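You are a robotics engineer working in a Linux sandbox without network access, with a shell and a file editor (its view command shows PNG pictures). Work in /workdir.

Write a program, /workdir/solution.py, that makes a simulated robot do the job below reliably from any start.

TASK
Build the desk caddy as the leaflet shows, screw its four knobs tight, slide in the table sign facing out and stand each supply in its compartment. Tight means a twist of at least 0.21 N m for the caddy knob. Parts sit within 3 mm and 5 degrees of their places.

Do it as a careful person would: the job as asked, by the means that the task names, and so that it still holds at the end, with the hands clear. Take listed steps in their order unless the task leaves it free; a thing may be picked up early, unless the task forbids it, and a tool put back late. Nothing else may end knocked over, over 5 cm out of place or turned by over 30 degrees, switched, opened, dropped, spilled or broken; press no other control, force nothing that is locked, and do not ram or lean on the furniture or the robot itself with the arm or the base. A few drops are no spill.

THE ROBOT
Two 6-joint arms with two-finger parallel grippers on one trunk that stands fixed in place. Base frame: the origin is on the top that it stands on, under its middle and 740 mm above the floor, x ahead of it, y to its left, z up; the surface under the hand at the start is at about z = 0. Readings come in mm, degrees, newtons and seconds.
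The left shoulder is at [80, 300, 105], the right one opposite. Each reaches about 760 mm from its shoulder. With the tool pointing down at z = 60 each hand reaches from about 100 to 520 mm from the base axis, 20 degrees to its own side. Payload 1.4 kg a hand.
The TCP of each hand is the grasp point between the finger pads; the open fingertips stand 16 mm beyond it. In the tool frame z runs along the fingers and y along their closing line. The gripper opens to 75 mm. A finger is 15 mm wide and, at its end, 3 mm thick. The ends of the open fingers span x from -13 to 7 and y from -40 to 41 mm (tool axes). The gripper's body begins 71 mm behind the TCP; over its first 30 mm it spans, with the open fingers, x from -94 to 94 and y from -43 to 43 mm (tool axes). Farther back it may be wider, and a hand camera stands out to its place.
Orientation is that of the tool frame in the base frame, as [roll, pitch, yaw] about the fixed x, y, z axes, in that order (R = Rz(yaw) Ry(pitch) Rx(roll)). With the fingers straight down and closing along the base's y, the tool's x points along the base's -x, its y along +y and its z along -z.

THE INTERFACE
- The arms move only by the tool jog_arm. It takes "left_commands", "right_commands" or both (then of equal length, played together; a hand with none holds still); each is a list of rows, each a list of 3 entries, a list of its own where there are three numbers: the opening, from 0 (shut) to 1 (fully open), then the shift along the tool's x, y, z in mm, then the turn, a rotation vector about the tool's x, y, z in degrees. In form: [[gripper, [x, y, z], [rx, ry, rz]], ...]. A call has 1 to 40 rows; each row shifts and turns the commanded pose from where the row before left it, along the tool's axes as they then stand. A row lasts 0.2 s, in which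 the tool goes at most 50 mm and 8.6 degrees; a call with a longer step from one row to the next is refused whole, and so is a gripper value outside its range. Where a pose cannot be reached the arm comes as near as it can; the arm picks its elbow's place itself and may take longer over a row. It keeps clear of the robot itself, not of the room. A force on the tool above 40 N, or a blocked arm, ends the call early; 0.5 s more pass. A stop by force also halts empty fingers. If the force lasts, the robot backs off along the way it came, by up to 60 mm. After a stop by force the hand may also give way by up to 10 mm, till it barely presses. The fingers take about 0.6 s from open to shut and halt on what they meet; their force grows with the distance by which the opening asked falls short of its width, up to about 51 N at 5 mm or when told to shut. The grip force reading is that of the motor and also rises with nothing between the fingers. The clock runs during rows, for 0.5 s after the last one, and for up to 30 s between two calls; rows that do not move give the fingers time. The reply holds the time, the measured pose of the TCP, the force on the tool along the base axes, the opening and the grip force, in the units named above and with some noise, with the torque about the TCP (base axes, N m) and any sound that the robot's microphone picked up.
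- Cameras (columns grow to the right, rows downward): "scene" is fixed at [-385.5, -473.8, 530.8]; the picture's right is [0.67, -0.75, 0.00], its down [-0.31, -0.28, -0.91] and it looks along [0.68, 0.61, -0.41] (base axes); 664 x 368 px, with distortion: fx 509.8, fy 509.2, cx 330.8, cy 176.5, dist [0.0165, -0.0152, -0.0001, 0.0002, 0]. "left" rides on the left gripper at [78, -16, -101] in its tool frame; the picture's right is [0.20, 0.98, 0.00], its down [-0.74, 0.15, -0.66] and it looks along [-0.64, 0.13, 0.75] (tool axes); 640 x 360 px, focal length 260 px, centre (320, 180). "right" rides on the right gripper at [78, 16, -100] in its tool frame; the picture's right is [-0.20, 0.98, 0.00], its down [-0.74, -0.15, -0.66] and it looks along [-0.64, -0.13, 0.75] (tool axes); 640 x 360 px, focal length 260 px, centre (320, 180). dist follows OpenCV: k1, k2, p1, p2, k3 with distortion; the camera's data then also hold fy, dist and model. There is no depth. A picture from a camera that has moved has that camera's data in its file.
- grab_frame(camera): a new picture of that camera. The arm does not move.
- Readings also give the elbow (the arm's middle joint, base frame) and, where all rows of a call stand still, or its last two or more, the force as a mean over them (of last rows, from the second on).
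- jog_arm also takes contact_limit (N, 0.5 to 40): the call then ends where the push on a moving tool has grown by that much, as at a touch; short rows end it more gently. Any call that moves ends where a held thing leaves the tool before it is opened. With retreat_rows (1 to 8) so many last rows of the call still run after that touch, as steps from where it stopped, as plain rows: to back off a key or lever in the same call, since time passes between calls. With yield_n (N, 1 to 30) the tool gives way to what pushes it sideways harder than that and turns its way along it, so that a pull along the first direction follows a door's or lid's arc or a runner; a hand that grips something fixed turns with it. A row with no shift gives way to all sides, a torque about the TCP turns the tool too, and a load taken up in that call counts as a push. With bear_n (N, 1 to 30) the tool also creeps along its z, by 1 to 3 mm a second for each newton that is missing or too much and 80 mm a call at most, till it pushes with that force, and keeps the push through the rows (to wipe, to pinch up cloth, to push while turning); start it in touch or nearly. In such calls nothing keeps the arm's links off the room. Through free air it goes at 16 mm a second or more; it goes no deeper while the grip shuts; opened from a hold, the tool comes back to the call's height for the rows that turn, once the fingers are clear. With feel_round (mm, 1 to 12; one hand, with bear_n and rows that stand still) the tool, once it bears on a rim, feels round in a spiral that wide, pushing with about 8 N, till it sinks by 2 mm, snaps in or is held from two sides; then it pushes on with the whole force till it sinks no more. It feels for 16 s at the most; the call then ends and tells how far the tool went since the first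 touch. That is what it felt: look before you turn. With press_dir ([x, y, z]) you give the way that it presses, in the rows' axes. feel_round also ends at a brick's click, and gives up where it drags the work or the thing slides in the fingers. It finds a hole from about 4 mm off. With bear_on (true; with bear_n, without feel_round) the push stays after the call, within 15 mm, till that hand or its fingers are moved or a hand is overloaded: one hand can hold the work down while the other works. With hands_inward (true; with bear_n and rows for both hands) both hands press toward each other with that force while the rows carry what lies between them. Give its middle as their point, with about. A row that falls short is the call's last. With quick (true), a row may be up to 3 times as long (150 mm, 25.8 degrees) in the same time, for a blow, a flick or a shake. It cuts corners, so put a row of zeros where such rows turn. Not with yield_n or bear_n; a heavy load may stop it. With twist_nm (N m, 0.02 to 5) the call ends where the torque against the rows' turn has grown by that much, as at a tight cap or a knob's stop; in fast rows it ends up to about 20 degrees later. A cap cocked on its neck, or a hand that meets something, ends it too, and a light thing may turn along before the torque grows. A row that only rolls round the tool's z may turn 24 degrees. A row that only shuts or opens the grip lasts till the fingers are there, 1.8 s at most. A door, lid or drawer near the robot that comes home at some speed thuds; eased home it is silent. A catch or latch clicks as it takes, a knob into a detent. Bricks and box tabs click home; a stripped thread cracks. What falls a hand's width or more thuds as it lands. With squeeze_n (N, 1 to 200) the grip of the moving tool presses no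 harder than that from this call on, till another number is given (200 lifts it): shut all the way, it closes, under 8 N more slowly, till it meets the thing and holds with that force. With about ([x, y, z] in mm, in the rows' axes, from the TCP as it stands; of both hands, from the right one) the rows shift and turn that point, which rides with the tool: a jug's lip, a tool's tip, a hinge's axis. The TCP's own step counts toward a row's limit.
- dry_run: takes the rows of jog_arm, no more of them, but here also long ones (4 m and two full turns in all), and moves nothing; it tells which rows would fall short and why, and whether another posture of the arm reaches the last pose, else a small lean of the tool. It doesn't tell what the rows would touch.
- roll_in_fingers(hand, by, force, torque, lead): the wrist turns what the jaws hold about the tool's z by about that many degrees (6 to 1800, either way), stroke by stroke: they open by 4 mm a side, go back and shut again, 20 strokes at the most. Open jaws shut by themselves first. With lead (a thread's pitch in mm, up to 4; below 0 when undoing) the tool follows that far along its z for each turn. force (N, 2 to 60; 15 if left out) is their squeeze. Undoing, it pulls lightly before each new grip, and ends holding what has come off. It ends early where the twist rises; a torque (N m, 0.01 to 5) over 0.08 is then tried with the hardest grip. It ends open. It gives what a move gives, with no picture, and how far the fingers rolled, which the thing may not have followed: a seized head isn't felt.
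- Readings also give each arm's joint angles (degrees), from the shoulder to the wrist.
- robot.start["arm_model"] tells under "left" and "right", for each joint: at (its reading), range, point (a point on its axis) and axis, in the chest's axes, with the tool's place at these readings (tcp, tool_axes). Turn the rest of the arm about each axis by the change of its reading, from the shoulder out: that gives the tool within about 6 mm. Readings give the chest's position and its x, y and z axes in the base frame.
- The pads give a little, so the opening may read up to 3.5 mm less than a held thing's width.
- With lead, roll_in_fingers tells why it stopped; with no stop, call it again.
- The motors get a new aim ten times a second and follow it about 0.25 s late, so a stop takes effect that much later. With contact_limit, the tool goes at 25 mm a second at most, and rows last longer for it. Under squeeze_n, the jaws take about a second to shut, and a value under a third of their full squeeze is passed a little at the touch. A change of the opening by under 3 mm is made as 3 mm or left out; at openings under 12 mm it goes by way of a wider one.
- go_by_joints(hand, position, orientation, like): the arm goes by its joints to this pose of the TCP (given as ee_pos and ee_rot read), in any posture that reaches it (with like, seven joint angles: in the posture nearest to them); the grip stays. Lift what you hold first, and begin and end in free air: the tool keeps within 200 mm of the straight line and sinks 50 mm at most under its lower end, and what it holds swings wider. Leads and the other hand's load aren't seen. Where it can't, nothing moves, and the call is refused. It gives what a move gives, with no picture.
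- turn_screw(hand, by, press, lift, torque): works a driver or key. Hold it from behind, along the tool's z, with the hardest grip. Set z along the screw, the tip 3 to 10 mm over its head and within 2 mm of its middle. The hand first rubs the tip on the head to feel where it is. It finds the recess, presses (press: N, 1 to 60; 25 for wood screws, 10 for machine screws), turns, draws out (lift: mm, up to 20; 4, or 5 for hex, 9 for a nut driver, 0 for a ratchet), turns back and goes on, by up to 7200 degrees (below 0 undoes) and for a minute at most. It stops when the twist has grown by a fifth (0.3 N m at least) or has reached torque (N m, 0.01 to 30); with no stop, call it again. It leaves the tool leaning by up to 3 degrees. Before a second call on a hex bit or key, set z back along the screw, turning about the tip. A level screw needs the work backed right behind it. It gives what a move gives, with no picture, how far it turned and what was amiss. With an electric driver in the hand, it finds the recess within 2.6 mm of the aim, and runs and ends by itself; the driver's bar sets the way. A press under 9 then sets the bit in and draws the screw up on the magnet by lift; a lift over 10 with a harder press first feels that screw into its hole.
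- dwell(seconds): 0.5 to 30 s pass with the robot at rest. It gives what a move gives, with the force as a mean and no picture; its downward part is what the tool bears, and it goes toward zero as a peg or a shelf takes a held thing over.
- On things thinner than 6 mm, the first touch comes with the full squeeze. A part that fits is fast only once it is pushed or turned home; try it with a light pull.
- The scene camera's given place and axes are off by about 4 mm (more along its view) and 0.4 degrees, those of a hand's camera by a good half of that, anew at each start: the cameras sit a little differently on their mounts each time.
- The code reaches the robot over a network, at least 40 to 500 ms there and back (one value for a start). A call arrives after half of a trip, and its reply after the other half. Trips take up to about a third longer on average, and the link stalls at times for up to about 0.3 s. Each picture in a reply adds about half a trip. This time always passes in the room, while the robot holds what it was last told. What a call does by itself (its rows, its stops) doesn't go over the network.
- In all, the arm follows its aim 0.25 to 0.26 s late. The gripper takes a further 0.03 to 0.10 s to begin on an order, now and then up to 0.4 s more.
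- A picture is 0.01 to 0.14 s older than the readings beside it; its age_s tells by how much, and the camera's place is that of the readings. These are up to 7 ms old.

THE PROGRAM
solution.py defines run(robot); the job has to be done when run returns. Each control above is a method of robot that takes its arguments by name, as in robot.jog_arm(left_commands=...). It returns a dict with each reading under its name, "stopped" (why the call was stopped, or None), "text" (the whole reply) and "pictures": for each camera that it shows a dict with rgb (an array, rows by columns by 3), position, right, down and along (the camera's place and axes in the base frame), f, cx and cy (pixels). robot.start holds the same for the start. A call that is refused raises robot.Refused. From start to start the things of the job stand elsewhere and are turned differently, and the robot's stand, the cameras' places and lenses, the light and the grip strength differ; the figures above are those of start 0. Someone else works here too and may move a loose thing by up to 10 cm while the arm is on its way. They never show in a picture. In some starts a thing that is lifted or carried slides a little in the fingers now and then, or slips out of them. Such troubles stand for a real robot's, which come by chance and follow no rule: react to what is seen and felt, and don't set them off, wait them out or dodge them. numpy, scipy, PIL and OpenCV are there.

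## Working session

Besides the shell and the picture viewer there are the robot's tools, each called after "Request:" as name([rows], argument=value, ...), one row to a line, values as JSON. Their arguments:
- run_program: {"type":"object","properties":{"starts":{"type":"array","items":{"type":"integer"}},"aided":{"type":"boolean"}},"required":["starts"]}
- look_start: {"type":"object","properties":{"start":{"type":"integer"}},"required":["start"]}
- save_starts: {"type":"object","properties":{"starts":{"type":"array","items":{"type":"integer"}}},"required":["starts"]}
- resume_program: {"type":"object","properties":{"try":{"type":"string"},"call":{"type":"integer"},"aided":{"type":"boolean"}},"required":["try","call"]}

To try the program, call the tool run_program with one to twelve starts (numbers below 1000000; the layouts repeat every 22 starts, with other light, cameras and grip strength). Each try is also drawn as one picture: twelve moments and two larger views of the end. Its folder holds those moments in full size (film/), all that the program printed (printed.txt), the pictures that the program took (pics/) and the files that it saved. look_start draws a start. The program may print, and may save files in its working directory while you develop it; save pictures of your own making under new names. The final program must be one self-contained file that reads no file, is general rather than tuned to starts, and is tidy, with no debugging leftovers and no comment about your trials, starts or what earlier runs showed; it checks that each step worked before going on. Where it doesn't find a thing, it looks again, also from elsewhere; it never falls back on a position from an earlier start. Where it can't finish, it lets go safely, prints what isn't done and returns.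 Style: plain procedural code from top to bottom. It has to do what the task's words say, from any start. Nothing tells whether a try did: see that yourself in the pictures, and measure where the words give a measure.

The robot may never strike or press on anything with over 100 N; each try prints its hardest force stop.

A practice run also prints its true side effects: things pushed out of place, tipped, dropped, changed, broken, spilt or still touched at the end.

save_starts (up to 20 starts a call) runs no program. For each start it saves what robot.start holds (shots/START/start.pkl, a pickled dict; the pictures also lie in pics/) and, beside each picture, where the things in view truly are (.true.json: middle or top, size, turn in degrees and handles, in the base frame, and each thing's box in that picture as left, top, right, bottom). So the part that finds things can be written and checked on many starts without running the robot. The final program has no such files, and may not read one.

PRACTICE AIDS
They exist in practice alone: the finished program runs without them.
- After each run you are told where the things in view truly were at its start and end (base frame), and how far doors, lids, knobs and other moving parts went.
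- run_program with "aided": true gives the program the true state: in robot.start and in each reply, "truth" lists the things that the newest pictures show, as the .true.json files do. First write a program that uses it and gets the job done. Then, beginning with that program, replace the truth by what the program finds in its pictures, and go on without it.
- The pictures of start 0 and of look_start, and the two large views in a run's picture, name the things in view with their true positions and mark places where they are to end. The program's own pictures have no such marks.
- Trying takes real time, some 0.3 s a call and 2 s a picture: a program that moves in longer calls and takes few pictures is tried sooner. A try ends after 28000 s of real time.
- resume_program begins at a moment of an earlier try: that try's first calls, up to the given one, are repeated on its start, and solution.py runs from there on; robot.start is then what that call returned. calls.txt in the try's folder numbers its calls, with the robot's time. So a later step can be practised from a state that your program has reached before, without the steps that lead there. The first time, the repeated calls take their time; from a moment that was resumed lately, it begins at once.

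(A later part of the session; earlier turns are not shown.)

```bash
cd /workdir && cat src/d_motion.py
```

```text
# ---------------------------------------------------------------- where the hands really are

def read_pose(reading, hand):
    return pose(reading[hand + "_ee_pos"], Rotation.from_euler("xyz", reading[hand + "_ee_rot"], degrees=True).as_matrix())


def motor_joints(job, hand):
    return joints_for(hand, read_pose(job["reading"], hand))


def arm_error(x):
    """How a real arm differs from its readings: the pose of its stand, its joints' offsets and a bend at its hand."""
    return pose(x[6:9], spin(X, x[11]) @ spin(Y, x[12])), x[:6], pose(R=spin(X, x[9]) @ spin(Y, x[10]))


def true_pose(job, hand, q=None):
    """The fingers' real pose at these motor readings, or at the present ones."""
    stand, offsets, bend = job["error"][hand]
    return stand @ tool_at(hand, (motor_joints(job, hand) if q is None else q) + offsets) @ bend


def joints_to_reach(job, hand, T):
    """The motor readings at which the fingers really have the pose T."""
    stand, offsets, bend = job["error"][hand]
    return joints_for(hand, inv(stand) @ T @ inv(bend)) - offsets


def held_up(job, hand):
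    """How far the hand is above its aim."""
    return (true_pose(job, hand) - true_pose(job, hand, job["aim"][hand]))[Z, 3]


def other(hand):
    return "left" if hand == "right" else "right"


# ---------------------------------------------------------------- keeping clear

FINGER_BALLS = np.array([(3, 1.5, 13, 3), (-5, 1.5, 7, 3), (4, 2.5, 2, 4), (-15, 2, 0, 4), (2, 3, -12, 6), (-12, 3, -12, 6),
                         (-24, 2, -12, 6), (0, 6, -28, 9), (-18, 5, -28, 9), (-37, 4, -28, 8), (0, 10, -47, 13),
                         (-26, 8, -47, 12), (-52, 6, -50, 12), (2, 13, -60, 14), (-34, 11, -62, 14),
                         (-62, 12, -59, 14), (-85, 14, -60, 14)])
BODY_BALLS = np.array([(x, y, -90, 24) for x in (-70, -38, -4) for y in (-20, 20)] + [(-44, 0, -125, 45), (40, 0, -112, 16)])
LINK_RADII = np.array([20, 34, 40] + [44] * 9 + [41])
MAST_BALLS = np.array([(0, 0, 5, 52), (0, 0, 55, 38)] + [(-0.34 * (z - 60), 0, z, 28) for z in range(90, 620, 30)])
COLUMN_BALLS = np.array([(60, y, z, 38) for y in (-300, 300) for z in (15, 45, 75, 105)])
FINGER_ZONES = np.array([(-3, -1, 9, 7), (-34, 6, -27, 10), (-1, 3, -50, 19), (-80, 12, -62, 16)])
HAND_ZONES = np.array([(-47, 18, -133, 63), (-38, -18, -73, 32), (-20, 2, -103, 50), (-44, -26, -169, 53), (82, -19, -101, 12)])
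FIXED_ZONES = np.array([(65, y, 36, 39) for y in (-376, -224, 224, 376)] + [(59, y, 72, 45) for y in (-300, 300)]
                       + [(-1, 0, 29, 55), (-10, 0, 73, 44)] + [(-0.34 * (z - 65), 0, z, 29) for z in range(90, 400, 25)])
SHOULDER_ZONES = np.array([(-13, 0, -7, 58)])
UPPER_ARM_ZONES = np.array([(7, 0, 24, 43), (-1, 0, 85, 39), (-23, 0, 158, 55), (0, 0, 230, 36)])
PARKED = np.array([-15, -30, 85, 75, 90, 0.0])
LEAFLET_SLOPE, LEAFLET_HEIGHT, WRIST_OFF_AXIS = 0.4, 290, 65
NEAREST_LEAFLET, NEAREST_WALL, NEAREST_BACK_WALL = 400, 570, 600
OVER_EVERYTHING, OVER_CLUTTER, BLOCKED = 145, 65, 100
UNKNOWN_ROOM = {"far edge": ([0], [NEAREST_LEAFLET]), "back wall": NEAREST_BACK_WALL,
                "side edges": (-NEAREST_WALL, NEAREST_WALL), "floor": OVER_EVERYTHING}


def on_both_fingers(balls, width):
    return np.vstack([balls * [1, side, 1, 1] + [0, side * width / 2, 0, 0] for side in (1, -1)])


def arm_balls(job, hand, q, width):
    """Centres and radii of balls that cover the hand, and of balls that cover the arm's links."""
    stand, offsets, _ = job["error"][hand]
    joints = [apply(stand, joint) for joint in arm_chain(hand, q + offsets)[0]]
    local = np.vstack([on_both_fingers(FINGER_BALLS, width), BODY_BALLS, [*apply(job["mount"][hand], np.array([0, 0, -10])), 28]])
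    links = joints[:1] + [a + (b - a) * (k + 1) / count for a, b, count in zip(joints, joints[1:], (5, 5, 1, 1)) for k in range(count)]
    return (apply(true_pose(job, hand, q), local[:, :3]), local[:, 3]), (np.stack(links, -2), LINK_RADII)


def gap_to_thing(thing, centres, radii):
    """For each row of balls, the least gap to the thing."""
    model, local = thing["model"], apply(inv(thing["pose"]), centres.reshape(-1, 3)).T[:, None].copy()
    x, y, radius, bottom, top, _ = model["cylinders"].T[..., None]
    beyond_boxes = np.maximum(model["low"].T[..., None] - local, local - model["high"].T[..., None])
    beyond_cylinders = np.stack([np.hypot(local[X] - x, local[Y] - y) - radius, np.maximum(bottom - local[Z], local[Z] - top)])
    gaps = [np.sqrt(np.square(np.maximum(d, 0)).sum(0)) + np.minimum(d.max(0), 0) for d in (beyond_boxes, beyond_cylinders)]
    return (np.vstack(gaps).min(0).reshape(centres.shape[:-1]) - radii).min(-1)


def gap_to_balls(centres, radii, other_centres, other_radii):
    distance = np.sqrt(sum(np.square(centres[..., None, :, k] - other_centres[..., :, None, k]) for k in (X, Y, Z)))
    return ((distance - np.reshape(other_radii, (-1, 1))).min(-2) - radii).min(-1)


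def gap_to_zones(hand, q, width):
    """The gap by the robot's own rule, which keeps wide zones round its hand clear of those round its other parts."""
    own = np.vstack([on_both_fingers(FINGER_ZONES, width), HAND_ZONES * [1, SIDE[hand], 1, 1]])
    centres = apply(tool_at(hand, q), own[:, :3])
    elbow_room = 150.5 + 0.23 * q[..., 1] - q[..., 2]
    gaps = [3 * elbow_room, gap_to_balls(centres, own[:, 3], FIXED_ZONES[:, :3], FIXED_ZONES[:, 3])]
    for arm, angles in ((hand, q), (other(hand), PARKED)):
        shoulder = pose(arm_root(arm), spin(Z, -SIDE[arm] * angles[..., 0])) @ pose([SHOULDER_OUT, 0, 0])
        for frame, zones in ((shoulder, SHOULDER_ZONES), (shoulder @ pose(R=spin(Y, angles[..., 1])), UPPER_ARM_ZONES)):
            gaps.append(gap_to_balls(centres, own[:, 3], apply(frame, zones[:, :3]), zones[:, 3]))
    return np.min(gaps, 0)


def gap_to_room(job, centres, radii):
    """Clearance from the leaflets that lean at the far side of the table and from the walls."""
    x, y, z = np.moveaxis(centres, -1, 0)
    ahead = {aside: (np.interp(y + aside, *job["far edge"]) + LEAFLET_SLOPE * z - x) / np.hypot(1, LEAFLET_SLOPE)
             for aside in (0, -15, 15, -30, 30)}
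    leaflet = np.minimum.reduce([ahead[0]] + [np.hypot(np.maximum(gap, 0), aside) for aside, gap in ahead.items()])
    right, left = job["side edges"]
    return (np.minimum.reduce([np.maximum(leaflet, z - LEAFLET_HEIGHT), job["back wall"] - x, left - y, y - right]) - radii).min(-1)


def gap_to_fixtures(job, centres, radii):
    """Clearance from the room and from the camera's mast."""
    return np.minimum(gap_to_room(job, centres, radii), gap_to_balls(centres, radii, MAST_BALLS[:, :3], MAST_BALLS[:, 3]))


def gap_to_things(job, centres, radii, ignore=None):
    """For each row of balls, the least gap to what stands on the table."""
    gap = np.full(len(centres), 999.0)
    for thing in standing_things(job) + job["racks"]:
        near = np.linalg.norm(centres - thing["pose"][:3, 3], axis=-1) - radii < 190
        rows, columns = near.any(1), near.any(0)
        if rows.any() and thing is not ignore:
            gap[rows] = np.minimum(gap[rows], gap_to_thing(thing, centres[rows][:, columns], radii[columns] + thing["margin"]))
    return gap


def clearance(job, hand, q, width, load=None, ignore=None):
    """For each row of q, the least gap from the arm and its load to anything else, and their least height."""
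    (centres, radii), (links, link_radii) = arm_balls(job, hand, q, width)
    if load:
        carried = apply(true_pose(job, hand, q) @ load["grip"], load["model"]["points"][::3])
        centres, radii = np.concatenate([centres, carried], -2), np.r_[radii, np.zeros(carried.shape[-2])]
    lowest = (centres[..., Z] - radii).min(-1)
    gaps = [gap_to_balls(centres, radii, COLUMN_BALLS[:, :3], COLUMN_BALLS[:, 3]),
            gap_to_balls(centres, radii, links[..., :5, :], 22), gap_to_zones(hand, q, width) + min(job["troubles"] - 3, 0),
            ((arm_chain(hand, q)[0][3] - arm_root(hand)) * spin(Z, -SIDE[hand] * q[..., 0])[..., X]).sum(-1) - WRIST_OFF_AXIS]
    centres, radii = np.concatenate([centres, links], -2), np.r_[radii, link_radii]
    gaps += [gap_to_fixtures(job, centres, radii), gap_to_things(job, centres, radii, ignore)]
    for their_centres, their_radii in arm_balls(job, other(hand), PARKED, 75):
        gaps.append(gap_to_balls(centres, radii, their_centres[::2], their_radii[::2] + 20 * (their_centres[::2, Z] > 200)))
    return np.nan_to_num([np.min(gaps, 0), lowest], nan=-999)


def standing_things(job):
    """What stands on the table by itself; parts that are built in belong to the caddy's shape."""
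    return [t for t in job["things"] if t["state"] == "loose"]


# ---------------------------------------------------------------- moving

FRICTION = np.array([0.2, 0.42, 0.47, 0.38, 0.35, 0.3])
DEGREES_PER_NM = np.array([0.72, 0.72, 0.72, 5.7, 5.7, 5.7])


def friction_at(q):
    """By how many degrees each joint trails its motor; at the shoulder that grows with the reach."""
    return FRICTION + [0, max(0.55 * np.sin(np.radians(q[1])), -0.25), 0, 0, 0, 0]


def pressing(job, hand, tools, force):
    """The aims with which the hand, held by a knob in these poses, presses down on the caddy with this force.

    It leans toward the caddy's middle, since the caddy turns easily while the load is on one corner.
    """
    q, point = joints_to_reach(job, hand, tools), 0.4 * tools[:, None] + 0.6 * job["caddy"]["pose"]
    point[..., Z, 3] = tools[:, None, Z, 3]
    nudged = true_pose(job, hand, q[:, None] + np.degrees(0.001) * np.eye(6)) @ inv(tools[:, None]) @ point
    return q + force * (point - nudged)[..., Z, 3] * DEGREES_PER_NM


def rows_through(job, hand, postures):
    poses, opening = tool_at(hand, postures), float(np.clip(job["opening"][hand] / 75, 0, 1))
    return [[opening, step[:3].tolist(), step[3:].tolist()] for step in map(offset, poses[:-1], poses[1:])]


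def motor_path(job, hand, path, haste=1):
    """What the motors are told so that the joints follow this path: each is kept ahead by its friction."""
    aim, lead = job["aim"][hand], job["lead"][hand]
    sent = [aim + lead]
    for q in path:
        aim, lead = q, np.clip(lead + 10 * (q - aim), -friction_at(q), friction_at(q))
        sent.extend(joint_path(hand, sent[-1], aim + lead, 49 * haste, 8.4 * haste))
    return sent, aim, lead


def drive(job, hand, path, rest=1, **options):
    """Leads the arm through these joint angles and lets it come to rest.

    Returns whether a twist that was asked for ended the move; any other stop is a mishap.
    """
    sent, aim, lead = motor_path(job, hand, path, 3 if "quick" in options else 1)
    rows = rows_through(job, hand, sent + sent[-1:] * rest)
    for first in range(0, len(rows), 40):
        job["reading"] = job["robot"].jog_arm(**{hand + "_commands": rows[first:first + 40]}, **options)
        stop = job["reading"]["stopped"] or "out of reach" in job["reading"]["text"] and "a pose is out of reach"
        if stop:
            job["aim"][hand], job["lead"][hand], job["aim known"][hand] = motor_joints(job, hand), np.zeros(6), False
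            if "twist_nm" in options and ("twist" in stop or "torque" in stop):
                return True
            raise RuntimeError(stop.split(";")[0])
    job["aim"][hand], job["lead"][hand] = aim, lead
    return False


def renew_aim(job, hand):
    """Tells the motors outright where to be: at the start and after a stop their aim is known only roughly."""
    q = np.clip(job["aim"][hand], LOWEST, HIGHEST)
    T = tool_at(hand, q)
    job["reading"] = job["robot"].go_by_joints(hand=hand, position=T[:3, 3].tolist(), like=np.insert(q, 2, 0).tolist(),
                                               orientation=Rotation.from_matrix(T[:3, :3]).as_euler("xyz", degrees=True).tolist())
    job["aim"][hand], job["lead"][hand], job["aim known"][hand] = q, np.zeros(6), True


def would_follow(job, hand, path):
    """Asks the robot whether the arm would follow this path, without meeting the robot itself."""
    sent = np.array(motor_path(job, hand, path)[0])
    postures = sent[np.linspace(0, len(sent) - 1, min(len(sent), 41)).round().astype(int)]
    return "fall short" not in job["robot"].dry_run(**{hand + "_commands": rows_through(job, hand, postures)})["text"]


def joint_path(hand, start, end, mm=42, degrees=7.5):
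    """Joint angles from start to end, in even steps no longer than given."""
    fine = tool_at(hand, np.linspace(start, end, 13))
    steps = offset(fine[:-1], fine[1:]) * 12
    count = max(np.linalg.norm(steps[:, :3], axis=1).max() / mm, np.linalg.norm(steps[:, 3:], axis=1).max() / degrees)
    return np.linspace(start, end, int(count) + 2)[1:]


def straight_path(job, hand, start, end, mm=30, degrees=6):
    """Motor angles that lead the fingers straight from one real pose to another."""
    step = offset(start, end)
    count = int(max(np.linalg.norm(step[:3]) / mm, np.linalg.norm(step[3:]) / degrees)) + 1
    return joints_to_reach(job, hand, between(start, end, count))


def move_straight(job, hand, goal, mm=30, degrees=6, **options):
    path = straight_path(job, hand, true_pose(job, hand, job["aim"][hand]), goal, mm, degrees)
    if joint_room(path).min() < -7:
        raise RuntimeError("a pose is out of reach")
    drive(job, hand, np.clip(path, LOWEST + 0.5, HIGHEST - 0.5), **options)


def lifted(hand, q, height, inward):
    """A posture with the wrist higher and nearer to the arm's root; the hand tilts outward as far as it has to."""
    T = tool_at(hand, q)
    wrist = apply(T, WRIST_IN_TOOL)
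    out = (wrist - arm_root(hand)) * [1, 1, 0]
    reach = np.linalg.norm(out)
    goal = wrist + [0, 0, height] - out / reach * min(inward, reach - 170)
    for tilt in range(0, 70, 5):
        R = Rotation.from_rotvec(np.cross(out / reach, [0, 0, 1]) * tilt, degrees=True).as_matrix() @ T[:3, :3]
        higher = joints_for(hand, pose(goal - R @ WRIST_IN_TOOL, R))
        if joint_room(higher) > min(3.0, joint_room(q)):
            return higher
    return q


def path_through(hand, stops, *steps):
    return np.vstack([joint_path(hand, a, b, *steps) for a, b in zip(stops, stops[1:])])


def risk_of(job, hand, stops):
    """How much room the way through these postures lacks: 0 if it is wide and high, under 1 if it is wide.

    From BLOCKED on it may not be taken. Near its ends no more room is asked for than the ends have.
    """
    fine = np.vstack([stops[0], path_through(hand, stops, 15, 5)])
    places, width = tool_at(hand, fine)[:, :3, 3], max(job["opening"][hand], job["reading"][hand + "_gripper_width"])
    from_ends = np.linalg.norm(places[:, None] - places[[0, -1]], axis=2)
    gaps, heights = clearance(job, hand, fine, width, job["held"][hand])

    def lack(room, wanted, less, growth):
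        return np.maximum(np.minimum(wanted, (room[[0, -1]] - less + growth * from_ends).min(1)) - room, 0)

    missing, narrow = lack(gaps, 6, 2, 0.1) + lack(heights, job["floor"], 4, 0.4), lack(gaps, 22, 2, 0.1)
    return (missing.any() * BLOCKED + 4 * (missing.max() + missing.mean()) + narrow.any() + narrow.max() + narrow.mean()
            + lack(heights, OVER_EVERYTHING, 4, 0.4).any() / 2)


def eased_way(job, hand, stops):
    """The risk and the stops of a way with more room, found by shifting those between its ends by chance."""
    stops = np.array([stops[0]] + [(a * (2 - k) + b * k) / 2 for a, b in zip(stops, stops[1:]) for k in (1, 2)])
    risk = risk_of(job, hand, stops)
    for spread in [4, 9, 20] * 45:
        first, last = np.sort(job["random"].integers(1, len(stops) - 1, 2))
        other_stops, shift = stops.copy(), job["random"].normal(0, spread, 6) * (job["random"].random(6) < 0.5)
        other_stops[first:last + 1] = np.clip(stops[first:last + 1] + shift, LOWEST + 3, HIGHEST - 3)
        other_risk = risk_of(job, hand, other_stops)
        if other_risk < risk:
            risk, stops = other_risk, other_stops
        if risk < 1:
            break
    return risk, stops


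def free_ways(job, hand, start, end):
    """Stops for ways between two postures that keep clear of everything, those with the most room first."""
    ways = []
    for height, inward in ((0, 0), (40, 0), (80, 0), (130, 0), (80, 100), (180, 60), (130, 200), (40, -70), (130, -70), (220, 300)):
        stops = [start, lifted(hand, start, height, inward), lifted(hand, end, height, inward), end] if height else [start, end]
        ways.append((risk_of(job, hand, stops), stops))
        if ways[-1][0] == 0:
            yield stops
    ways.sort(key=lambda way: way[0])
    yield from [stops for risk, stops in ways if 0 < risk < 1]
    for risk, stops in (eased_way(job, hand, stops) for risk, stops in [way for way in ways if way[0] >= 1][:3]):
        note("eased way", risk)
        if risk < BLOCKED:
            yield stops


def travel_if_free(job, hand, q):
    """Takes the arm through free air to this posture, with the other one parked; tells whether there was a way."""
    if not job["aim known"][hand]:
        renew_aim(job, hand)
    for stops in free_ways(job, hand, job["aim"][hand], q):
        path = path_through(hand, stops)
        if job["at work"] == other(hand):
            park(job, other(hand))
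        if would_follow(job, hand, path):
            job["at work"] = hand
            drive(job, hand, path)
            return True
    return False


def travel(job, hand, q):
    if not travel_if_free(job, hand, q):
        job["failed at"][hand].append(q)
        raise RuntimeError("there is no free way")


def set_opening(job, hand, width, **options):
    job["opening"][hand] = width
    drive(job, hand, [], **options)


def park(job, hand):
    travel(job, hand, PARKED)
    job["at work"] = None


def usual_lag(lags):
    return np.mean([lag for lag, _ in lags[-4:]], 0)


def approach(job, hand, goal, lags, back):
    """Backs off and comes to the goal with every joint under way in the direction that it will keep.

    The joints then end with much the same lag behind the aim each time; lags collects it.
    """
    q = joints_to_reach(job, hand, goal)
    run_up = joints_to_reach(job, hand, pose(back) @ goal) - q
    sense = lags[0][1] if lags else np.where(run_up < 0, -1, 1)
    q = q + (usual_lag(lags) if lags else 0)
    aways = q + sense * np.maximum(np.outer([1, 0.6, 0.3], np.abs(run_up)), 0.7)
    away = aways[np.minimum(joint_room(aways), 0).argmax()]
    if not min(joint_room(q), joint_room(away)) > -1:
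        raise RuntimeError("a pose is out of reach")
    drive(job, hand, np.vstack([joint_path(hand, job["aim"][hand], away, 25, 5), [away], joint_path(hand, away, q, 3, 0.8)]))
    lags.append((job["aim"][hand] - motor_joints(job, hand), sense))
    note("lag", lags[-1][0] * -sense, (true_pose(job, hand, q) - true_pose(job, hand))[:3, 3])
    if np.linalg.norm((true_pose(job, hand, q) - true_pose(job, hand))[:3, 3]) > 14:
        raise RuntimeError("something is in the hand's way")


def settle(job, hand, goal, allowed):
    """Corrects the aim a little till the fingers are this near to the goal; tells whether they came near."""
    for _ in range(5):
        miss = np.abs(offset(goal, true_pose(job, hand)))
        note("settle", offset(goal, true_pose(job, hand)))
        if (miss < allowed).all() or held_up(job, hand) > 7 or not is_near(goal, true_pose(job, hand, job["aim"][hand]), 14):
            break
        move = joints_to_reach(job, hand, goal) - motor_joints(job, hand)
        drive(job, hand, joint_path(hand, job["aim"][hand], job["aim"][hand] + move * (np.abs(move) > 0.08), 4, 3))
    return (np.abs(offset(goal, true_pose(job, hand))) < 2 * np.array(allowed)).all()


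def carry_on(job, hand, shift, mm=8, **options):
    """Moves the aim straight on by this shift in the room's axes."""
    start = true_pose(job, hand, job["aim"][hand])
    move_straight(job, hand, pose(shift) @ start, mm, **options)
```

```bash
cd /workdir && cat src/e_looking.py
```

```text
# ---------------------------------------------------------------- looking with the hand cameras

VIEW_SLOPES = np.array([1.23, 0.69], np.float32)
ON_TABLE = [30, 30, 2.5, 0.7, 0.7, 20]
IN_FINGERS = [1.5, 1, 0.7, 0.5, 1.0, 0.5]
SLIDES = np.array([pose([x, 0, z], spin(Y, turn)) for x in range(-8, 9, 2) for z in range(-8, 17, 2) for turn in range(-6, 7, 3)])


def look(job, hand):
    picture, width = job["robot"].grab_frame(camera=hand)["pictures"][hand], job["reading"][hand + "_gripper_width"]
    view = dict(rgb=picture["rgb"], like=colour_maps(picture["rgb"], job["tint"][hand]), focal=picture["f"],
                centre=np.array([picture["cx"], picture["cy"]]) - 0.5, hand=hand, joints=motor_joints(job, hand),
                fingers=finger_model(width), free=open_view(job, hand, width))
    place_camera(job, view)
    if job["held"][hand]:
        job["held"][hand]["pose"] = view["tool"] @ job["held"][hand]["grip"]
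    return view


def place_camera(job, view):
    view["tool"] = true_pose(job, view["hand"], view["joints"])
    view["camera"] = view["tool"] @ job["mount"][view["hand"]]


def scene(job, view, thing):
    """The thing, followed by all that may hide it in this view or lie behind it."""
    around = standing_things(job) + [t for t in [job["held"][view["hand"]]] if t]
    near = [t for t in around if t is not thing and np.linalg.norm((t["pose"] - thing["pose"])[:2, 3]) < 170]
    return [thing, dict(model=view["fingers"], pose=view["tool"])] + near


def measure_tint(job, views):
    """Learns how the table looks to a camera: it fills most of the ground near the robot."""
    places = table_places(20).reshape(-1, 3)
    places = places[(places[:, X] < NEAREST_LEAFLET) & (np.abs(places[:, Y]) < NEAREST_WALL)]
    found = np.hstack([log_colours(v["rgb"])[:, *nearest_pixels(v, places[sight_of(v["camera"], v["free"], places) > 0.1])]
                       for v in views])
    tint = job["tint"][views[0]["hand"]] = np.median(found[:, found[2] > np.median(found[2]) - 0.4], 1)
    for view in views:
        view["like"] = colour_maps(view["rgb"], tint)


def measure_mount(job, views):
    """Finds where the camera really sits on its hand from the outline of the open fingers."""
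    hand, found = views[0]["hand"], []
    for view in views:
        place_camera(job, view)
        fingers = dict(model=view["fingers"], pose=view["tool"])
        share = fit(view, [fingers], [2.5, 2.5, 2.5, 0.25, 0.25, 0.25], stages=[(match_by_colour, 16)] + ROUGH_TO_FINE)
        found.append((share, inv(fingers["pose"]) @ view["camera"]))
    job["mount"][hand] = max(found, key=lambda f: f[0])[1]


def open_view(job, hand, width):
    """A coarse picture of where the hand does not block its camera's view."""
    grid = np.stack(np.meshgrid(np.linspace(-1, 1, 80) * VIEW_SLOPES[0], np.linspace(-1, 1, 45) * VIEW_SLOPES[1], [1.0]), -1)
    mount, held = job["mount"][hand], job["held"][hand]
    bodies = [dict(model=finger_model(width), pose=np.eye(4))] + ([dict(held, pose=held["grip"])] if held else [])
    free = cast(bodies, mount[:3, 3], grid.reshape(-1, 3) @ mount[:3, :3].T)[1] < 0
    return cv2.erode(free.reshape(45, 80).astype(np.uint8), np.ones((3, 3)), borderValue=0)


def sight_of(cameras, free, points):
    """How well a camera at each of these poses sees each point: 0 if hidden, 1 if near and from above."""
    local = apply(inv(cameras), points).astype(np.float32)
    slopes = local[..., :2] / np.maximum(local[..., 2:], 1) / VIEW_SLOPES
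    columns, rows = np.moveaxis(((np.clip(slopes, -1, 1) + 1) * [39.5, 22]).round().astype(int), -1, 0)
    distance = np.linalg.norm(local, axis=-1)
    return free[rows, columns] * np.minimum(1, (300 / distance) ** 2) * ramp(cameras[..., 2, 3:] / distance, 0.15, 0.6)


def viewpoints(job, hand, points, count=1500):
    """Free postures that see some of these points, and how well each sees each of them."""
    q = job["random"].uniform([-140, -65, 15, 10, 50, -110], [140, 75, 150, 82, 130, 110], (30000, 6))
    tools = true_pose(job, hand, q)
    useful = (tools[:, 2, 2] < -0.55) & (tools[:, 2, 3] > job["floor"] + 25) & (tools[:, 2, 3] < 340)
    q, cameras = q[useful], tools[useful] @ job["mount"][hand]
    width = job["reading"][hand + "_gripper_width"]
    free = open_view(job, hand, width)
    promise = sight_of(cameras, free, points[::1 + len(points) // 40]).mean(1)
    chosen = np.argsort(-promise * job["random"].uniform(0.2, 1, len(q)))[:count]
    gaps, heights = clearance(job, hand, q[chosen], width, job["held"][hand])
    chosen = chosen[(promise[chosen] > 0) & (gaps > 30) & (heights > job["floor"] + 10)]
    return q[chosen], sight_of(cameras[chosen], free, points)


def effort(job, hand, postures):
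    return np.abs(postures - job["aim"][hand]).sum(-1)


def look_over(job, hand, points, count, earlier=()):
    """Takes pictures that together show these points best, beyond what the earlier ones show."""
    postures, sight = viewpoints(job, hand, points, 4000)
    known = sum((sight_of(v["camera"], v["free"], points) for v in earlier), np.zeros(len(points)))
    wanted, views = np.ones(len(postures)), []
    for _ in range(4 * count * (len(postures) > 0)):
        gain = wanted * (np.log(known + sight + 0.1) - np.log(known + 0.1)).sum(1)
        best = np.argmax(gain / (600 + effort(job, hand, postures)))
        wanted *= ramp(np.abs(postures - postures[best]).sum(1), 0, 90)
        if travel_if_free(job, hand, postures[best]):
            views.append(look(job, hand))
            known = known + sight[best]
        if len(views) == count:
            break
    return views


# ---------------------------------------------------------------- calibration

USUAL_ERRORS = np.array([0.7, 1, 1, 3, 3, 3, 15, 15, 15, 0.5, 0.5, 1.3, 1.3])
SIGHTING_NOISE = np.array([0.6, 0.6, 0.6, 0.2, 0.2, 0.2])


def solve_errors(job, sightings):
    """The errors of both arms, whose stands tilt alike, and the base's place, that explain all sightings of the base.

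    In the posture that they start in, the fingertips are within some millimetres of their readings.
    """
    base, start = job["caddy"], {hand: read_pose(job["robot"].start, hand) for hand in SIDE}

    def with_errors(x):
        return dict(error=dict(left=arm_error(np.r_[x[:11], x[22:24]]), right=arm_error(x[11:24])))

    def misfit(x):
        errors = with_errors(x)
        found = np.array([true_pose(errors, hand, q) @ seen for hand, q, seen, _ in sightings])
        noise = np.array([s[3] for s in sightings])[:, None] * SIGHTING_NOISE
        drift = np.array([(true_pose(errors, hand, joints_for(hand, T)) - T)[:3, 3] for hand, T in start.items()])
        return np.r_[(offset(upright(x[24], x[25], 0, x[26]), found) / noise).ravel(), drift.ravel() / 3,
                     x[:24] / np.r_[USUAL_ERRORS[:11], USUAL_ERRORS]]

    x = np.r_[np.zeros(24), base["pose"][:2, 3], yaw_of(base["pose"])]
    for loss in ("soft_l1", "cauchy"):
        x = least_squares(misfit, x, loss=loss, f_scale=2.5).x
    job.update(with_errors(x))
    base["pose"] = upright(x[24], x[25], 0, x[26])
    note("errors", x[:24], np.square(misfit(x)).sum())


def most_telling(job, hand, postures, done):
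    """The posture whose picture adds most to what is known about the arm's errors."""
    def slopes(q):
        def base_seen(x):
            return inv(true_pose(dict(error={hand: arm_error(x)}), hand, q)) @ job["caddy"]["pose"]
        return np.stack([offset(base_seen(0 * e), base_seen(e)) for e in np.diag(USUAL_ERRORS)], -1) / np.c_[1.5 * SIGHTING_NOISE]

    known = np.eye(len(USUAL_ERRORS)) + sum(s.T @ s for s in map(slopes, done))
    new = slopes(postures)
    gain = np.linalg.slogdet(known + np.swapaxes(new, 1, 2) @ new)[1]
    return postures[np.argmax(gain - 0.004 * effort(job, hand, postures))]


def sight_base(job, view, sightings, span):
    """Fits the base freely to this view and, if it is there, learns from it."""
    seen = dict(job["caddy"])
    bodies = [seen, dict(model=view["fingers"], pose=view["tool"])]
    for reach, step, turns, blur in ((span, 6, range(-12, 13, 4), 5), (9, 3, (-3, 0, 3), 3)):
        poses = shifted(seen["pose"], reach, step, turns)
        seen["pose"] = poses[outline_scores(view, bodies, poses, blur).argmax()]
    share = fit(view, bodies, [30, 30, 20, 5, 5, 10], stages=[(match_by_colour, 14)] * 2 + ROUGH_TO_FINE)
    note("sight base", view["hand"], share, colour_share(view, bodies), offset(job["caddy"]["pose"], seen["pose"]))
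    if share < 0.5 or colour_share(view, bodies) < 0.5:
        return False
    away = np.linalg.norm((view["camera"] - seen["pose"])[:3, 3])
    sightings.append((view["hand"], view["joints"], inv(view["tool"]) @ seen["pose"], max(1, (away / 280) ** 2)))
    solve_errors(job, sightings)
    return True


def calibrate(job, hand, sightings, views):
    """Looks at the base from several postures to learn how the real hand differs from its readings."""
    done, outline = [], np.array([(x, y, 10) for x in (-75, 0, 75) for y in (-75, 0, 75)])
    for attempt in range(14):
        if attempt in (0, 2):
            postures, sight = viewpoints(job, hand, apply(job["caddy"]["pose"], outline), 3000)
            whole = sight.min(1)
            postures = postures[whole > max(0.12, 0.5 * whole.max(initial=0))][:250]
        if len(done) == 8 or len(postures) == 0:
            break
        q = most_telling(job, hand, postures, done)
        postures = postures[(postures != q).any(1)]
        if travel_if_free(job, hand, q):
            views.append(look(job, hand))
            if sight_base(job, views[-1], sightings, 72 if len(done) < 3 else 24):
                done.append(views[-1]["joints"])
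    return len(done) >= 4


# ---------------------------------------------------------------- finding one thing again

def groove_signs(view, bodies):
    """For each quarter turn of a post, evidence that its grooves are on those sides, from its top and its faces."""
    eye, solid = view["camera"][:3, 3], dict(model=SOLID_POST, pose=bodies[0]["pose"])
    signs = np.zeros(4)
    for k, side in enumerate(solid["pose"] @ pose(R=spin(Z, 90.0 * np.arange(4)))):
        spots = [(8.5, 66)] * 2
        if apply(inv(side), eye)[X] - 12 > 0.6 * abs(apply(inv(side), eye)[Y]):
            spots += [(12, z) for z in (25, 35, 45, 55)]
        points = apply(side, np.array([(x, y, z) for x, z in spots for y in (0, -7.5, 7.5)]))
        pixels = project(view, points)
        seen = (inside(view, pixels) & (cast([solid] + bodies[1:], eye, points - eye)[0] > 0.99)).reshape(-1, 3).all(1)
        colours = np.log(sample(view["rgb"], pixels[None])[0] + 6).reshape(-1, 3, 3)
        contrast = np.linalg.norm(colours[:, :1] - colours[:, 1:], axis=2).min(1)
        signs[k] = (np.minimum(contrast, 0.5) - 0.17)[seen].sum()
    return signs + np.roll(signs, -1)


def face_signs(view, fits, around):
    """Evidence for each of two ways round of a plate: how well each fits, and the patches where they would look different.

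    The sign's print has no one colour; all that counts there is whether the face in view is plain wood.
    """
    matches = np.array([seen["match"] for seen in fits])
    best = fits[matches.argmax()]
    ways = [dict(best, pose=best["pose"] @ upright(0, 0, 0, 180 * (seen is not best))) for seen in fits]
    outline = np.vstack([project(view, apply(way["pose"], way["model"]["points"])) for way in ways])
    (u0, v0), (u1, v1) = np.clip([outline.min(0), outline.max(0)], 0, np.array(view["rgb"].shape[1::-1]) - 1).astype(int)
    rows, columns = np.mgrid[v0:v1 + 1, u0:u1 + 1]
    directions, expected = rays(view, np.stack([columns, rows], -1).reshape(-1, 2)), []
    for way in ways:
        _, who, colour = cast([way] + around, view["camera"][:3, 3], directions)
        expected.append(np.where(who == 0, colour, OTHER).reshape(rows.shape))
    if best["model"] is SIGN:
        face, wood = ndimage.binary_erosion(expected[0] != expected[1], np.ones((3, 3))), view["like"][WOOD, rows, columns] - 0.5
        return np.array([np.where(mine == WOOD, wood, -wood)[face].sum(dtype=float) / 30 for mine in expected])
    differ = ndimage.binary_opening(expected[0] != expected[1], np.ones((2, 2)))
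    return 15 * matches + [(view["like"][mine, rows, columns] - 0.5)[differ & (mine != OTHER)].sum(dtype=float) / 30 for mine in expected]


def is_lying(thing):
    return thing["rest"][Z, Z] < 0.9


def has_heading(thing):
    return not is_round(thing) or is_lying(thing)


def sees_from_side(view, thing):
    """Whether the thing is a standing post whose top the view hardly shows."""
    eye = apply(inv(thing["pose"]), view["camera"][:3, 3]) - thing["model"]["bounds"][1] * [0, 0, 1]
    return thing["model"] is POST and not is_lying(thing) and eye[Z] < 0.4 * np.hypot(eye[X], eye[Y])


def shows_heading(view, thing):
    """Whether the view tells how the thing is turned; without a post's top or foot, that is mixed up with its distance."""
    if not sees_from_side(view, thing):
        return has_heading(thing)
    foot = raised(thing["pose"], -8)[:3, 3]
    return inside(view, project(view, foot)) and np.linalg.norm(foot - view["camera"][:3, 3]) < 450


def likely_starts(view, bodies, span):
    """Poses within span from which to fit the first body, the most promising first."""
    thing = bodies[0]
    start, turns = thing["pose"], range(-45, 45, 9) if thing["model"] is POST else range(-20, 21, 4)
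    if sees_from_side(view, thing) and shows_heading(view, thing):
        span = max(span, 28)
    for reach, step, angles, blur in [(span, 8, range(-42, 43, 6), 6)] * (span > 40) + [(min(span, 28), 4, turns, 4)] * (span > 10):
        poses = shifted(start, reach, step, angles if shows_heading(view, thing) else [0])
        poses = poses[np.argsort(-outline_scores(view, [dict(thing, pose=start)] + bodies[1:], poses, blur))]
        start = poses[0]
    yield start
    if span > 10:
        yield thing["pose"]
        for _ in range(min(4, len(poses) // 30)):
            poses = poses[np.abs(offset(poses[0], poses)).max(1) > 7]
            yield poses[0]


def fit_on_table(view, thing, around, span, tries, turn=0):
    """A copy of the thing, turned about its own upright, at the pose within span that fits the view best."""
    flip, fits = upright(0, 0, 0, turn), []
    thing = dict(thing, pose=thing["pose"] @ flip, rest=thing["rest"] @ flip)
    leeway = own_axes(thing["rest"], ON_TABLE) * [1, 1, 1, 1, 1, 1e-3 if is_round(thing) else 1 if shows_heading(view, thing) else 0.03]
    for start in likely_starts(view, [thing] + around, span):
        seen, poses = dict(thing, pose=start), shifted(start, 4, 1.5, (-3, 0, 3) if shows_heading(view, thing) else [0])
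        seen["pose"] = poses[outline_scores(view, [seen] + around, poses, 2).argmax()]
        expected = raised(levelled(seen["pose"], seen["rest"]), np.clip((seen["pose"] - seen["rest"])[Z, 3], -5, 5))
        seen["share"] = fit(view, [seen] + around, leeway, expected, ROUGH_TO_FINE[1:])
        seen["match"] = seen["share"] * colour_match(view, [seen] + around, seen["share"])
        fits.append(seen)
        if seen["share"] > (0.92 if sees_from_side(view, thing) else 0.75) and seen["match"] > 0.4 or len(fits) == tries:
            break
    return max(fits, key=lambda seen: seen["share"] + seen["match"])


def locate(job, view, thing, span=6, tries=1):
    """Fits a standing thing to this view within span of where it was; tells how well it matches, 0 if it is not there."""
    around = scene(job, view, thing)[1:] + [rack_of(thing)] * thing["rack"]
    seen, count = fit_on_table(view, thing, around, span, tries), len(thing["signs"])
    if count > 1:
        if count == 2:
            signs = face_signs(view, [seen, fit_on_table(view, thing, around, span, tries, 180)], around)
        else:
            signs = groove_signs(view, [seen] + around)
        signs = np.maximum(signs - signs.max(), -3) * min(1.0, 200 / np.linalg.norm((view["camera"] - seen["pose"])[:3, 3])) ** 2
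        note("signs", signs, thing["signs"])
        signs += thing["signs"] * is_near(thing["pose"], seen["pose"], 25)
        if signs.argmax():
            seen = fit_on_table(view, seen, around, 12, tries, 360 / count * signs.argmax())
        seen["signs"] = np.roll(signs, -signs.argmax())
    note("locate", thing["name"], seen["share"], seen["match"] / max(seen["share"], 0.01), offset(thing["pose"], seen["pose"]))
    if seen["share"] < 0.4 or seen["match"] < 0.3 * seen["share"]:
        return 0
    thing.update(seen)
    return seen["match"]


def own_axes(T, leeway):
    """A leeway along and about the outer axes, put into those of the pose T."""
    return (np.reshape(leeway, (2, 3)) @ np.abs(T[:3, :3])).ravel()


def fit_in_hand(view, thing, around, start, expected, rough):
    """How well the held thing matches this view when it is fitted from this start, and its pose in the tool frame."""
    bodies, leeway = [dict(thing, pose=start)] + around, own_axes(thing["grip"], IN_FINGERS)
    fit(view, bodies, leeway * own_axes(thing["grip"], [1, 0.3, 1, 0.2, 1, 0.2]), expected, rough)
    share = fit(view, bodies, leeway, expected, ROUGH_TO_FINE[3:])
    colours = colour_match(view, bodies, share)
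    return share * colours * (share > 0.4 and colours > 0.3), inv(view["tool"]) @ bodies[0]["pose"]


def locate_in_hand(job, view, thing):
    """Fits the held thing to this view, also as if it had slid or pivoted; tells whether it is in the fingers.

    Between flat pads it can only shift in their plane and turn about their closing line.
    The grip is the median of the last fits that agree.
    """
    around, flat = scene(job, view, thing)[1:], thing["flat grip"]
    fits = [fit_in_hand(view, thing, around, thing["pose"], view["tool"] @ flat, ROUGH_TO_FINE[2:3])]
    for pivoted in view["tool"] @ pose(R=spin(Y, np.array([0, -13, 13, -26, 26.0]))):
        slides = pivoted @ SLIDES @ flat
        slid = slides[outline_scores(view, [dict(thing, pose=pivoted @ flat)] + around, slides, 2).argmax()]
        fits.append(fit_in_hand(view, thing, around, slid, slid, ROUGH_TO_FINE[1:3]))
    matches = np.array([match for match, _ in fits])
    match, grip = fits[np.argmax(matches * (matches > [0, 0, 0.42, 0.42, 0.42, 0.42]) / [1, 1.2, 1.4, 1.4, 1.42, 1.42])]
    note("in hand", thing["name"], fits[0][0], match, offset(thing["grip"], grip), offset(thing["flat grip"], grip))
    if not match:
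        return False
    if not is_near(thing["grip"], grip, 2):
        thing["flat grip"], thing["fits"] = flat_grip(inv(thing["flat grip"]), inv(grip)), []
    thing["fits"] = thing["fits"][-4:] + [offset(thing["flat grip"], grip)]
    thing["grip"] = nudge(thing["flat grip"], np.median(thing["fits"], 0))
    thing["pose"] = view["tool"] @ thing["grip"]
    return True


def flat_grip(grasp, found):
    """A thing's pose in the tool frame, by the grasp nearest to the found one that has the pads flat as in the given one."""
    return inv(nudge(grasp, offset(grasp, found) * [1, 0, 1, 0, 1, 0]))
```

```bash
cd /workdir && cat src/a_geometry.py | sed -n 1,95p; cat tools/build.py dev/m1.py; ls runs | tail -12; ls runs/064_start1023 | head -30
```

```text
"""Builds the desk caddy: posts, walls, dividers, knobs, table sign and supplies.

Lengths are in mm, angles in degrees, poses are 4 x 4 matrices. Everything that is known about the
robot and the table is kept in one dict, `job`.
"""
import cv2
import numpy as np
from scipy import ndimage
from scipy.optimize import least_squares
from scipy.spatial import ConvexHull, KDTree
from scipy.spatial.transform import Rotation

# ---------------------------------------------------------------- poses

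X, Y, Z = 0, 1, 2
DOWN = np.diag([-1.0, 1.0, -1.0])


def spin(axis, degrees):
    """Rotation matrices about one of the three axes."""
    a = np.radians(degrees)
    i, j = (axis + 1) % 3, (axis + 2) % 3
    R = np.zeros(np.shape(a) + (3, 3))
    R[..., axis, axis] = 1
    R[..., i, i] = R[..., j, j] = np.cos(a)
    R[..., j, i], R[..., i, j] = np.sin(a), -np.sin(a)
    return R


def pose(place=(0, 0, 0), R=np.eye(3)):
    T = np.zeros(np.broadcast_shapes(np.shape(place)[:-1], R.shape[:-2]) + (4, 4))
    T[..., :3, :3], T[..., :3, 3], T[..., 3, 3] = R, place, 1
    return T


def upright(x, y, z=0.0, yaw=0.0):
    return pose([x, y, z], spin(Z, yaw))


def inv(T):
    R = np.swapaxes(T[..., :3, :3], -1, -2)
    return pose(-np.einsum("...ij,...j->...i", R, T[..., :3, 3]), R)


def apply(T, points):
    return points @ np.swapaxes(T[..., :3, :3], -1, -2) + (T[:3, 3] if T.ndim == 2 else T[..., None, :3, 3])


def raised(T, height):
    return pose([0, 0, height]) @ T


def turned(T, degrees):
    """T turned about the vertical through its origin."""
    return pose(T[..., :3, 3], spin(Z, np.array(degrees, float)) @ T[..., :3, :3])


def yaw_of(T):
    return np.degrees(np.arctan2(T[1, 0], T[0, 0]))


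def levelled(T, rest):
    """The pose nearest to T in which a thing rests on the table as it does in the pose rest."""
    return pose(T[:3, 3] * [1, 1, 0]) @ turned(rest, yaw_of(T @ inv(rest)))


def wrap(degrees, period=360):
    return (degrees + period / 2) % period - period / 2


def is_near(a, b, limit):
    """Whether two poses differ by less than this many millimetres and degrees."""
    return np.abs(offset(a, b)).max() < limit


def nudge(T, step):
    """T moved in its own axes by three shifts and a rotation vector."""
    return T @ pose(step[:3], Rotation.from_rotvec(step[3:], degrees=True).as_matrix())


def offset(A, B):
    """The step that nudges A to B."""
    D = inv(A) @ B
    return np.concatenate([D[..., :3, 3], Rotation.from_matrix(D[..., :3, :3]).as_rotvec(degrees=True)], -1)


def between(A, B, count):
    """Poses on the straight way from A to B, without A."""
    return np.array([nudge(A, offset(A, B) * k / count) for k in range(1, count + 1)])


def ramp(x, zero, one):
    return np.clip((x - zero) / (one - zero), 0, 1)


import sys,glob,zlib,base64
# build.py [dev/exp.py [RUNDIR CALL]]  -> solution.py ; without arguments the clean final file
src=''.join(open(f).read() for f in sorted(glob.glob('/workdir/src/*.py')))
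if len(sys.argv)>1:
    src+='\n'+open('/workdir/dev/hooks.py').read()
    if len(sys.argv)>2:
        d=glob.glob(f'/workdir/runs/{sys.argv[2]}*')[0]
        src+=f"\nSTATE_CALL={sys.argv[3]}\nSTATE='{base64.b64encode(zlib.compress(open(f'{d}/ck_{sys.argv[3]}.pkl','rb').read())).decode()}'\n"
    else: src+='\nSTATE=None\n'
    src+=open(sys.argv[1]).read()
    src+='''
def run(robot):
    try: main(robot)
    except Exception: traceback.print_exc(file=__import__('sys').stdout)
    finally: finish()
'''
else:
    import re
    src=re.sub(r'(?m)^ *(note|checkpoint)\(.*\n','',src).rstrip()+'\n'
compile(src,'solution.py','exec');open('/workdir/solution.py','w').write(src);print(len(src.splitlines()),'lines')
def relink(job):
    job.setdefault('lead',dict.fromkeys(SIDE,np.zeros(6)));job.setdefault('aim known',dict.fromkeys(SIDE,False));job.setdefault('barred',{h:[] for h in SIDE})
    for t in job['things']+job['racks']: t.setdefault('margin',0);t.setdefault('missing',False)
    for t in job['things']: t.setdefault('twists',[0])
    for t in job['things'][1:]:
        k=[k for k in KINDS if k['name']==t['name']][0]
        t.update({a:b for a,b in k.items() if a!='signs'})
    job['caddy']['model']=joined([(BASE,np.eye(4))]+[(t['model'],t['seat']) for t in job['things'] if is_in(t)]) if any(is_in(t) for t in job['things']) else BASE
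def main(robot):
    job=new_job(Spy(robot)) if STATE is None else restore(robot)
    if STATE is not None: relink(job)
    if STATE is not None or any(attempt(job,survey) for _ in range(3)):
        for kinds in STEPS[:globals().get('LAST',99)]:
            if not do_step(job,kinds): break
    finish_job(job)
059_start535
059_start537
059_start546
060_start535
060_start557
064_start1018
064_start1022
064_start1023
064_start1039
064_start1041
064_start1057
064_start535
calls.txt
ck_1045.pkl
ck_1062.pkl
ck_1067.pkl
ck_1123.pkl
ck_144.pkl
ck_161.pkl
ck_189.pkl
ck_206.pkl
ck_224.pkl
ck_243.pkl
ck_266.pkl
ck_281.pkl
ck_294.pkl
ck_307.pkl
ck_320.pkl
ck_337.pkl
ck_355.pkl
ck_370.pkl
ck_386.pkl
ck_401.pkl
ck_419.pkl
ck_436.pkl
ck_506.pkl
ck_509.pkl
ck_583.pkl
ck_604.pkl
ck_621.pkl
ck_638.pkl
ck_696.pkl
```

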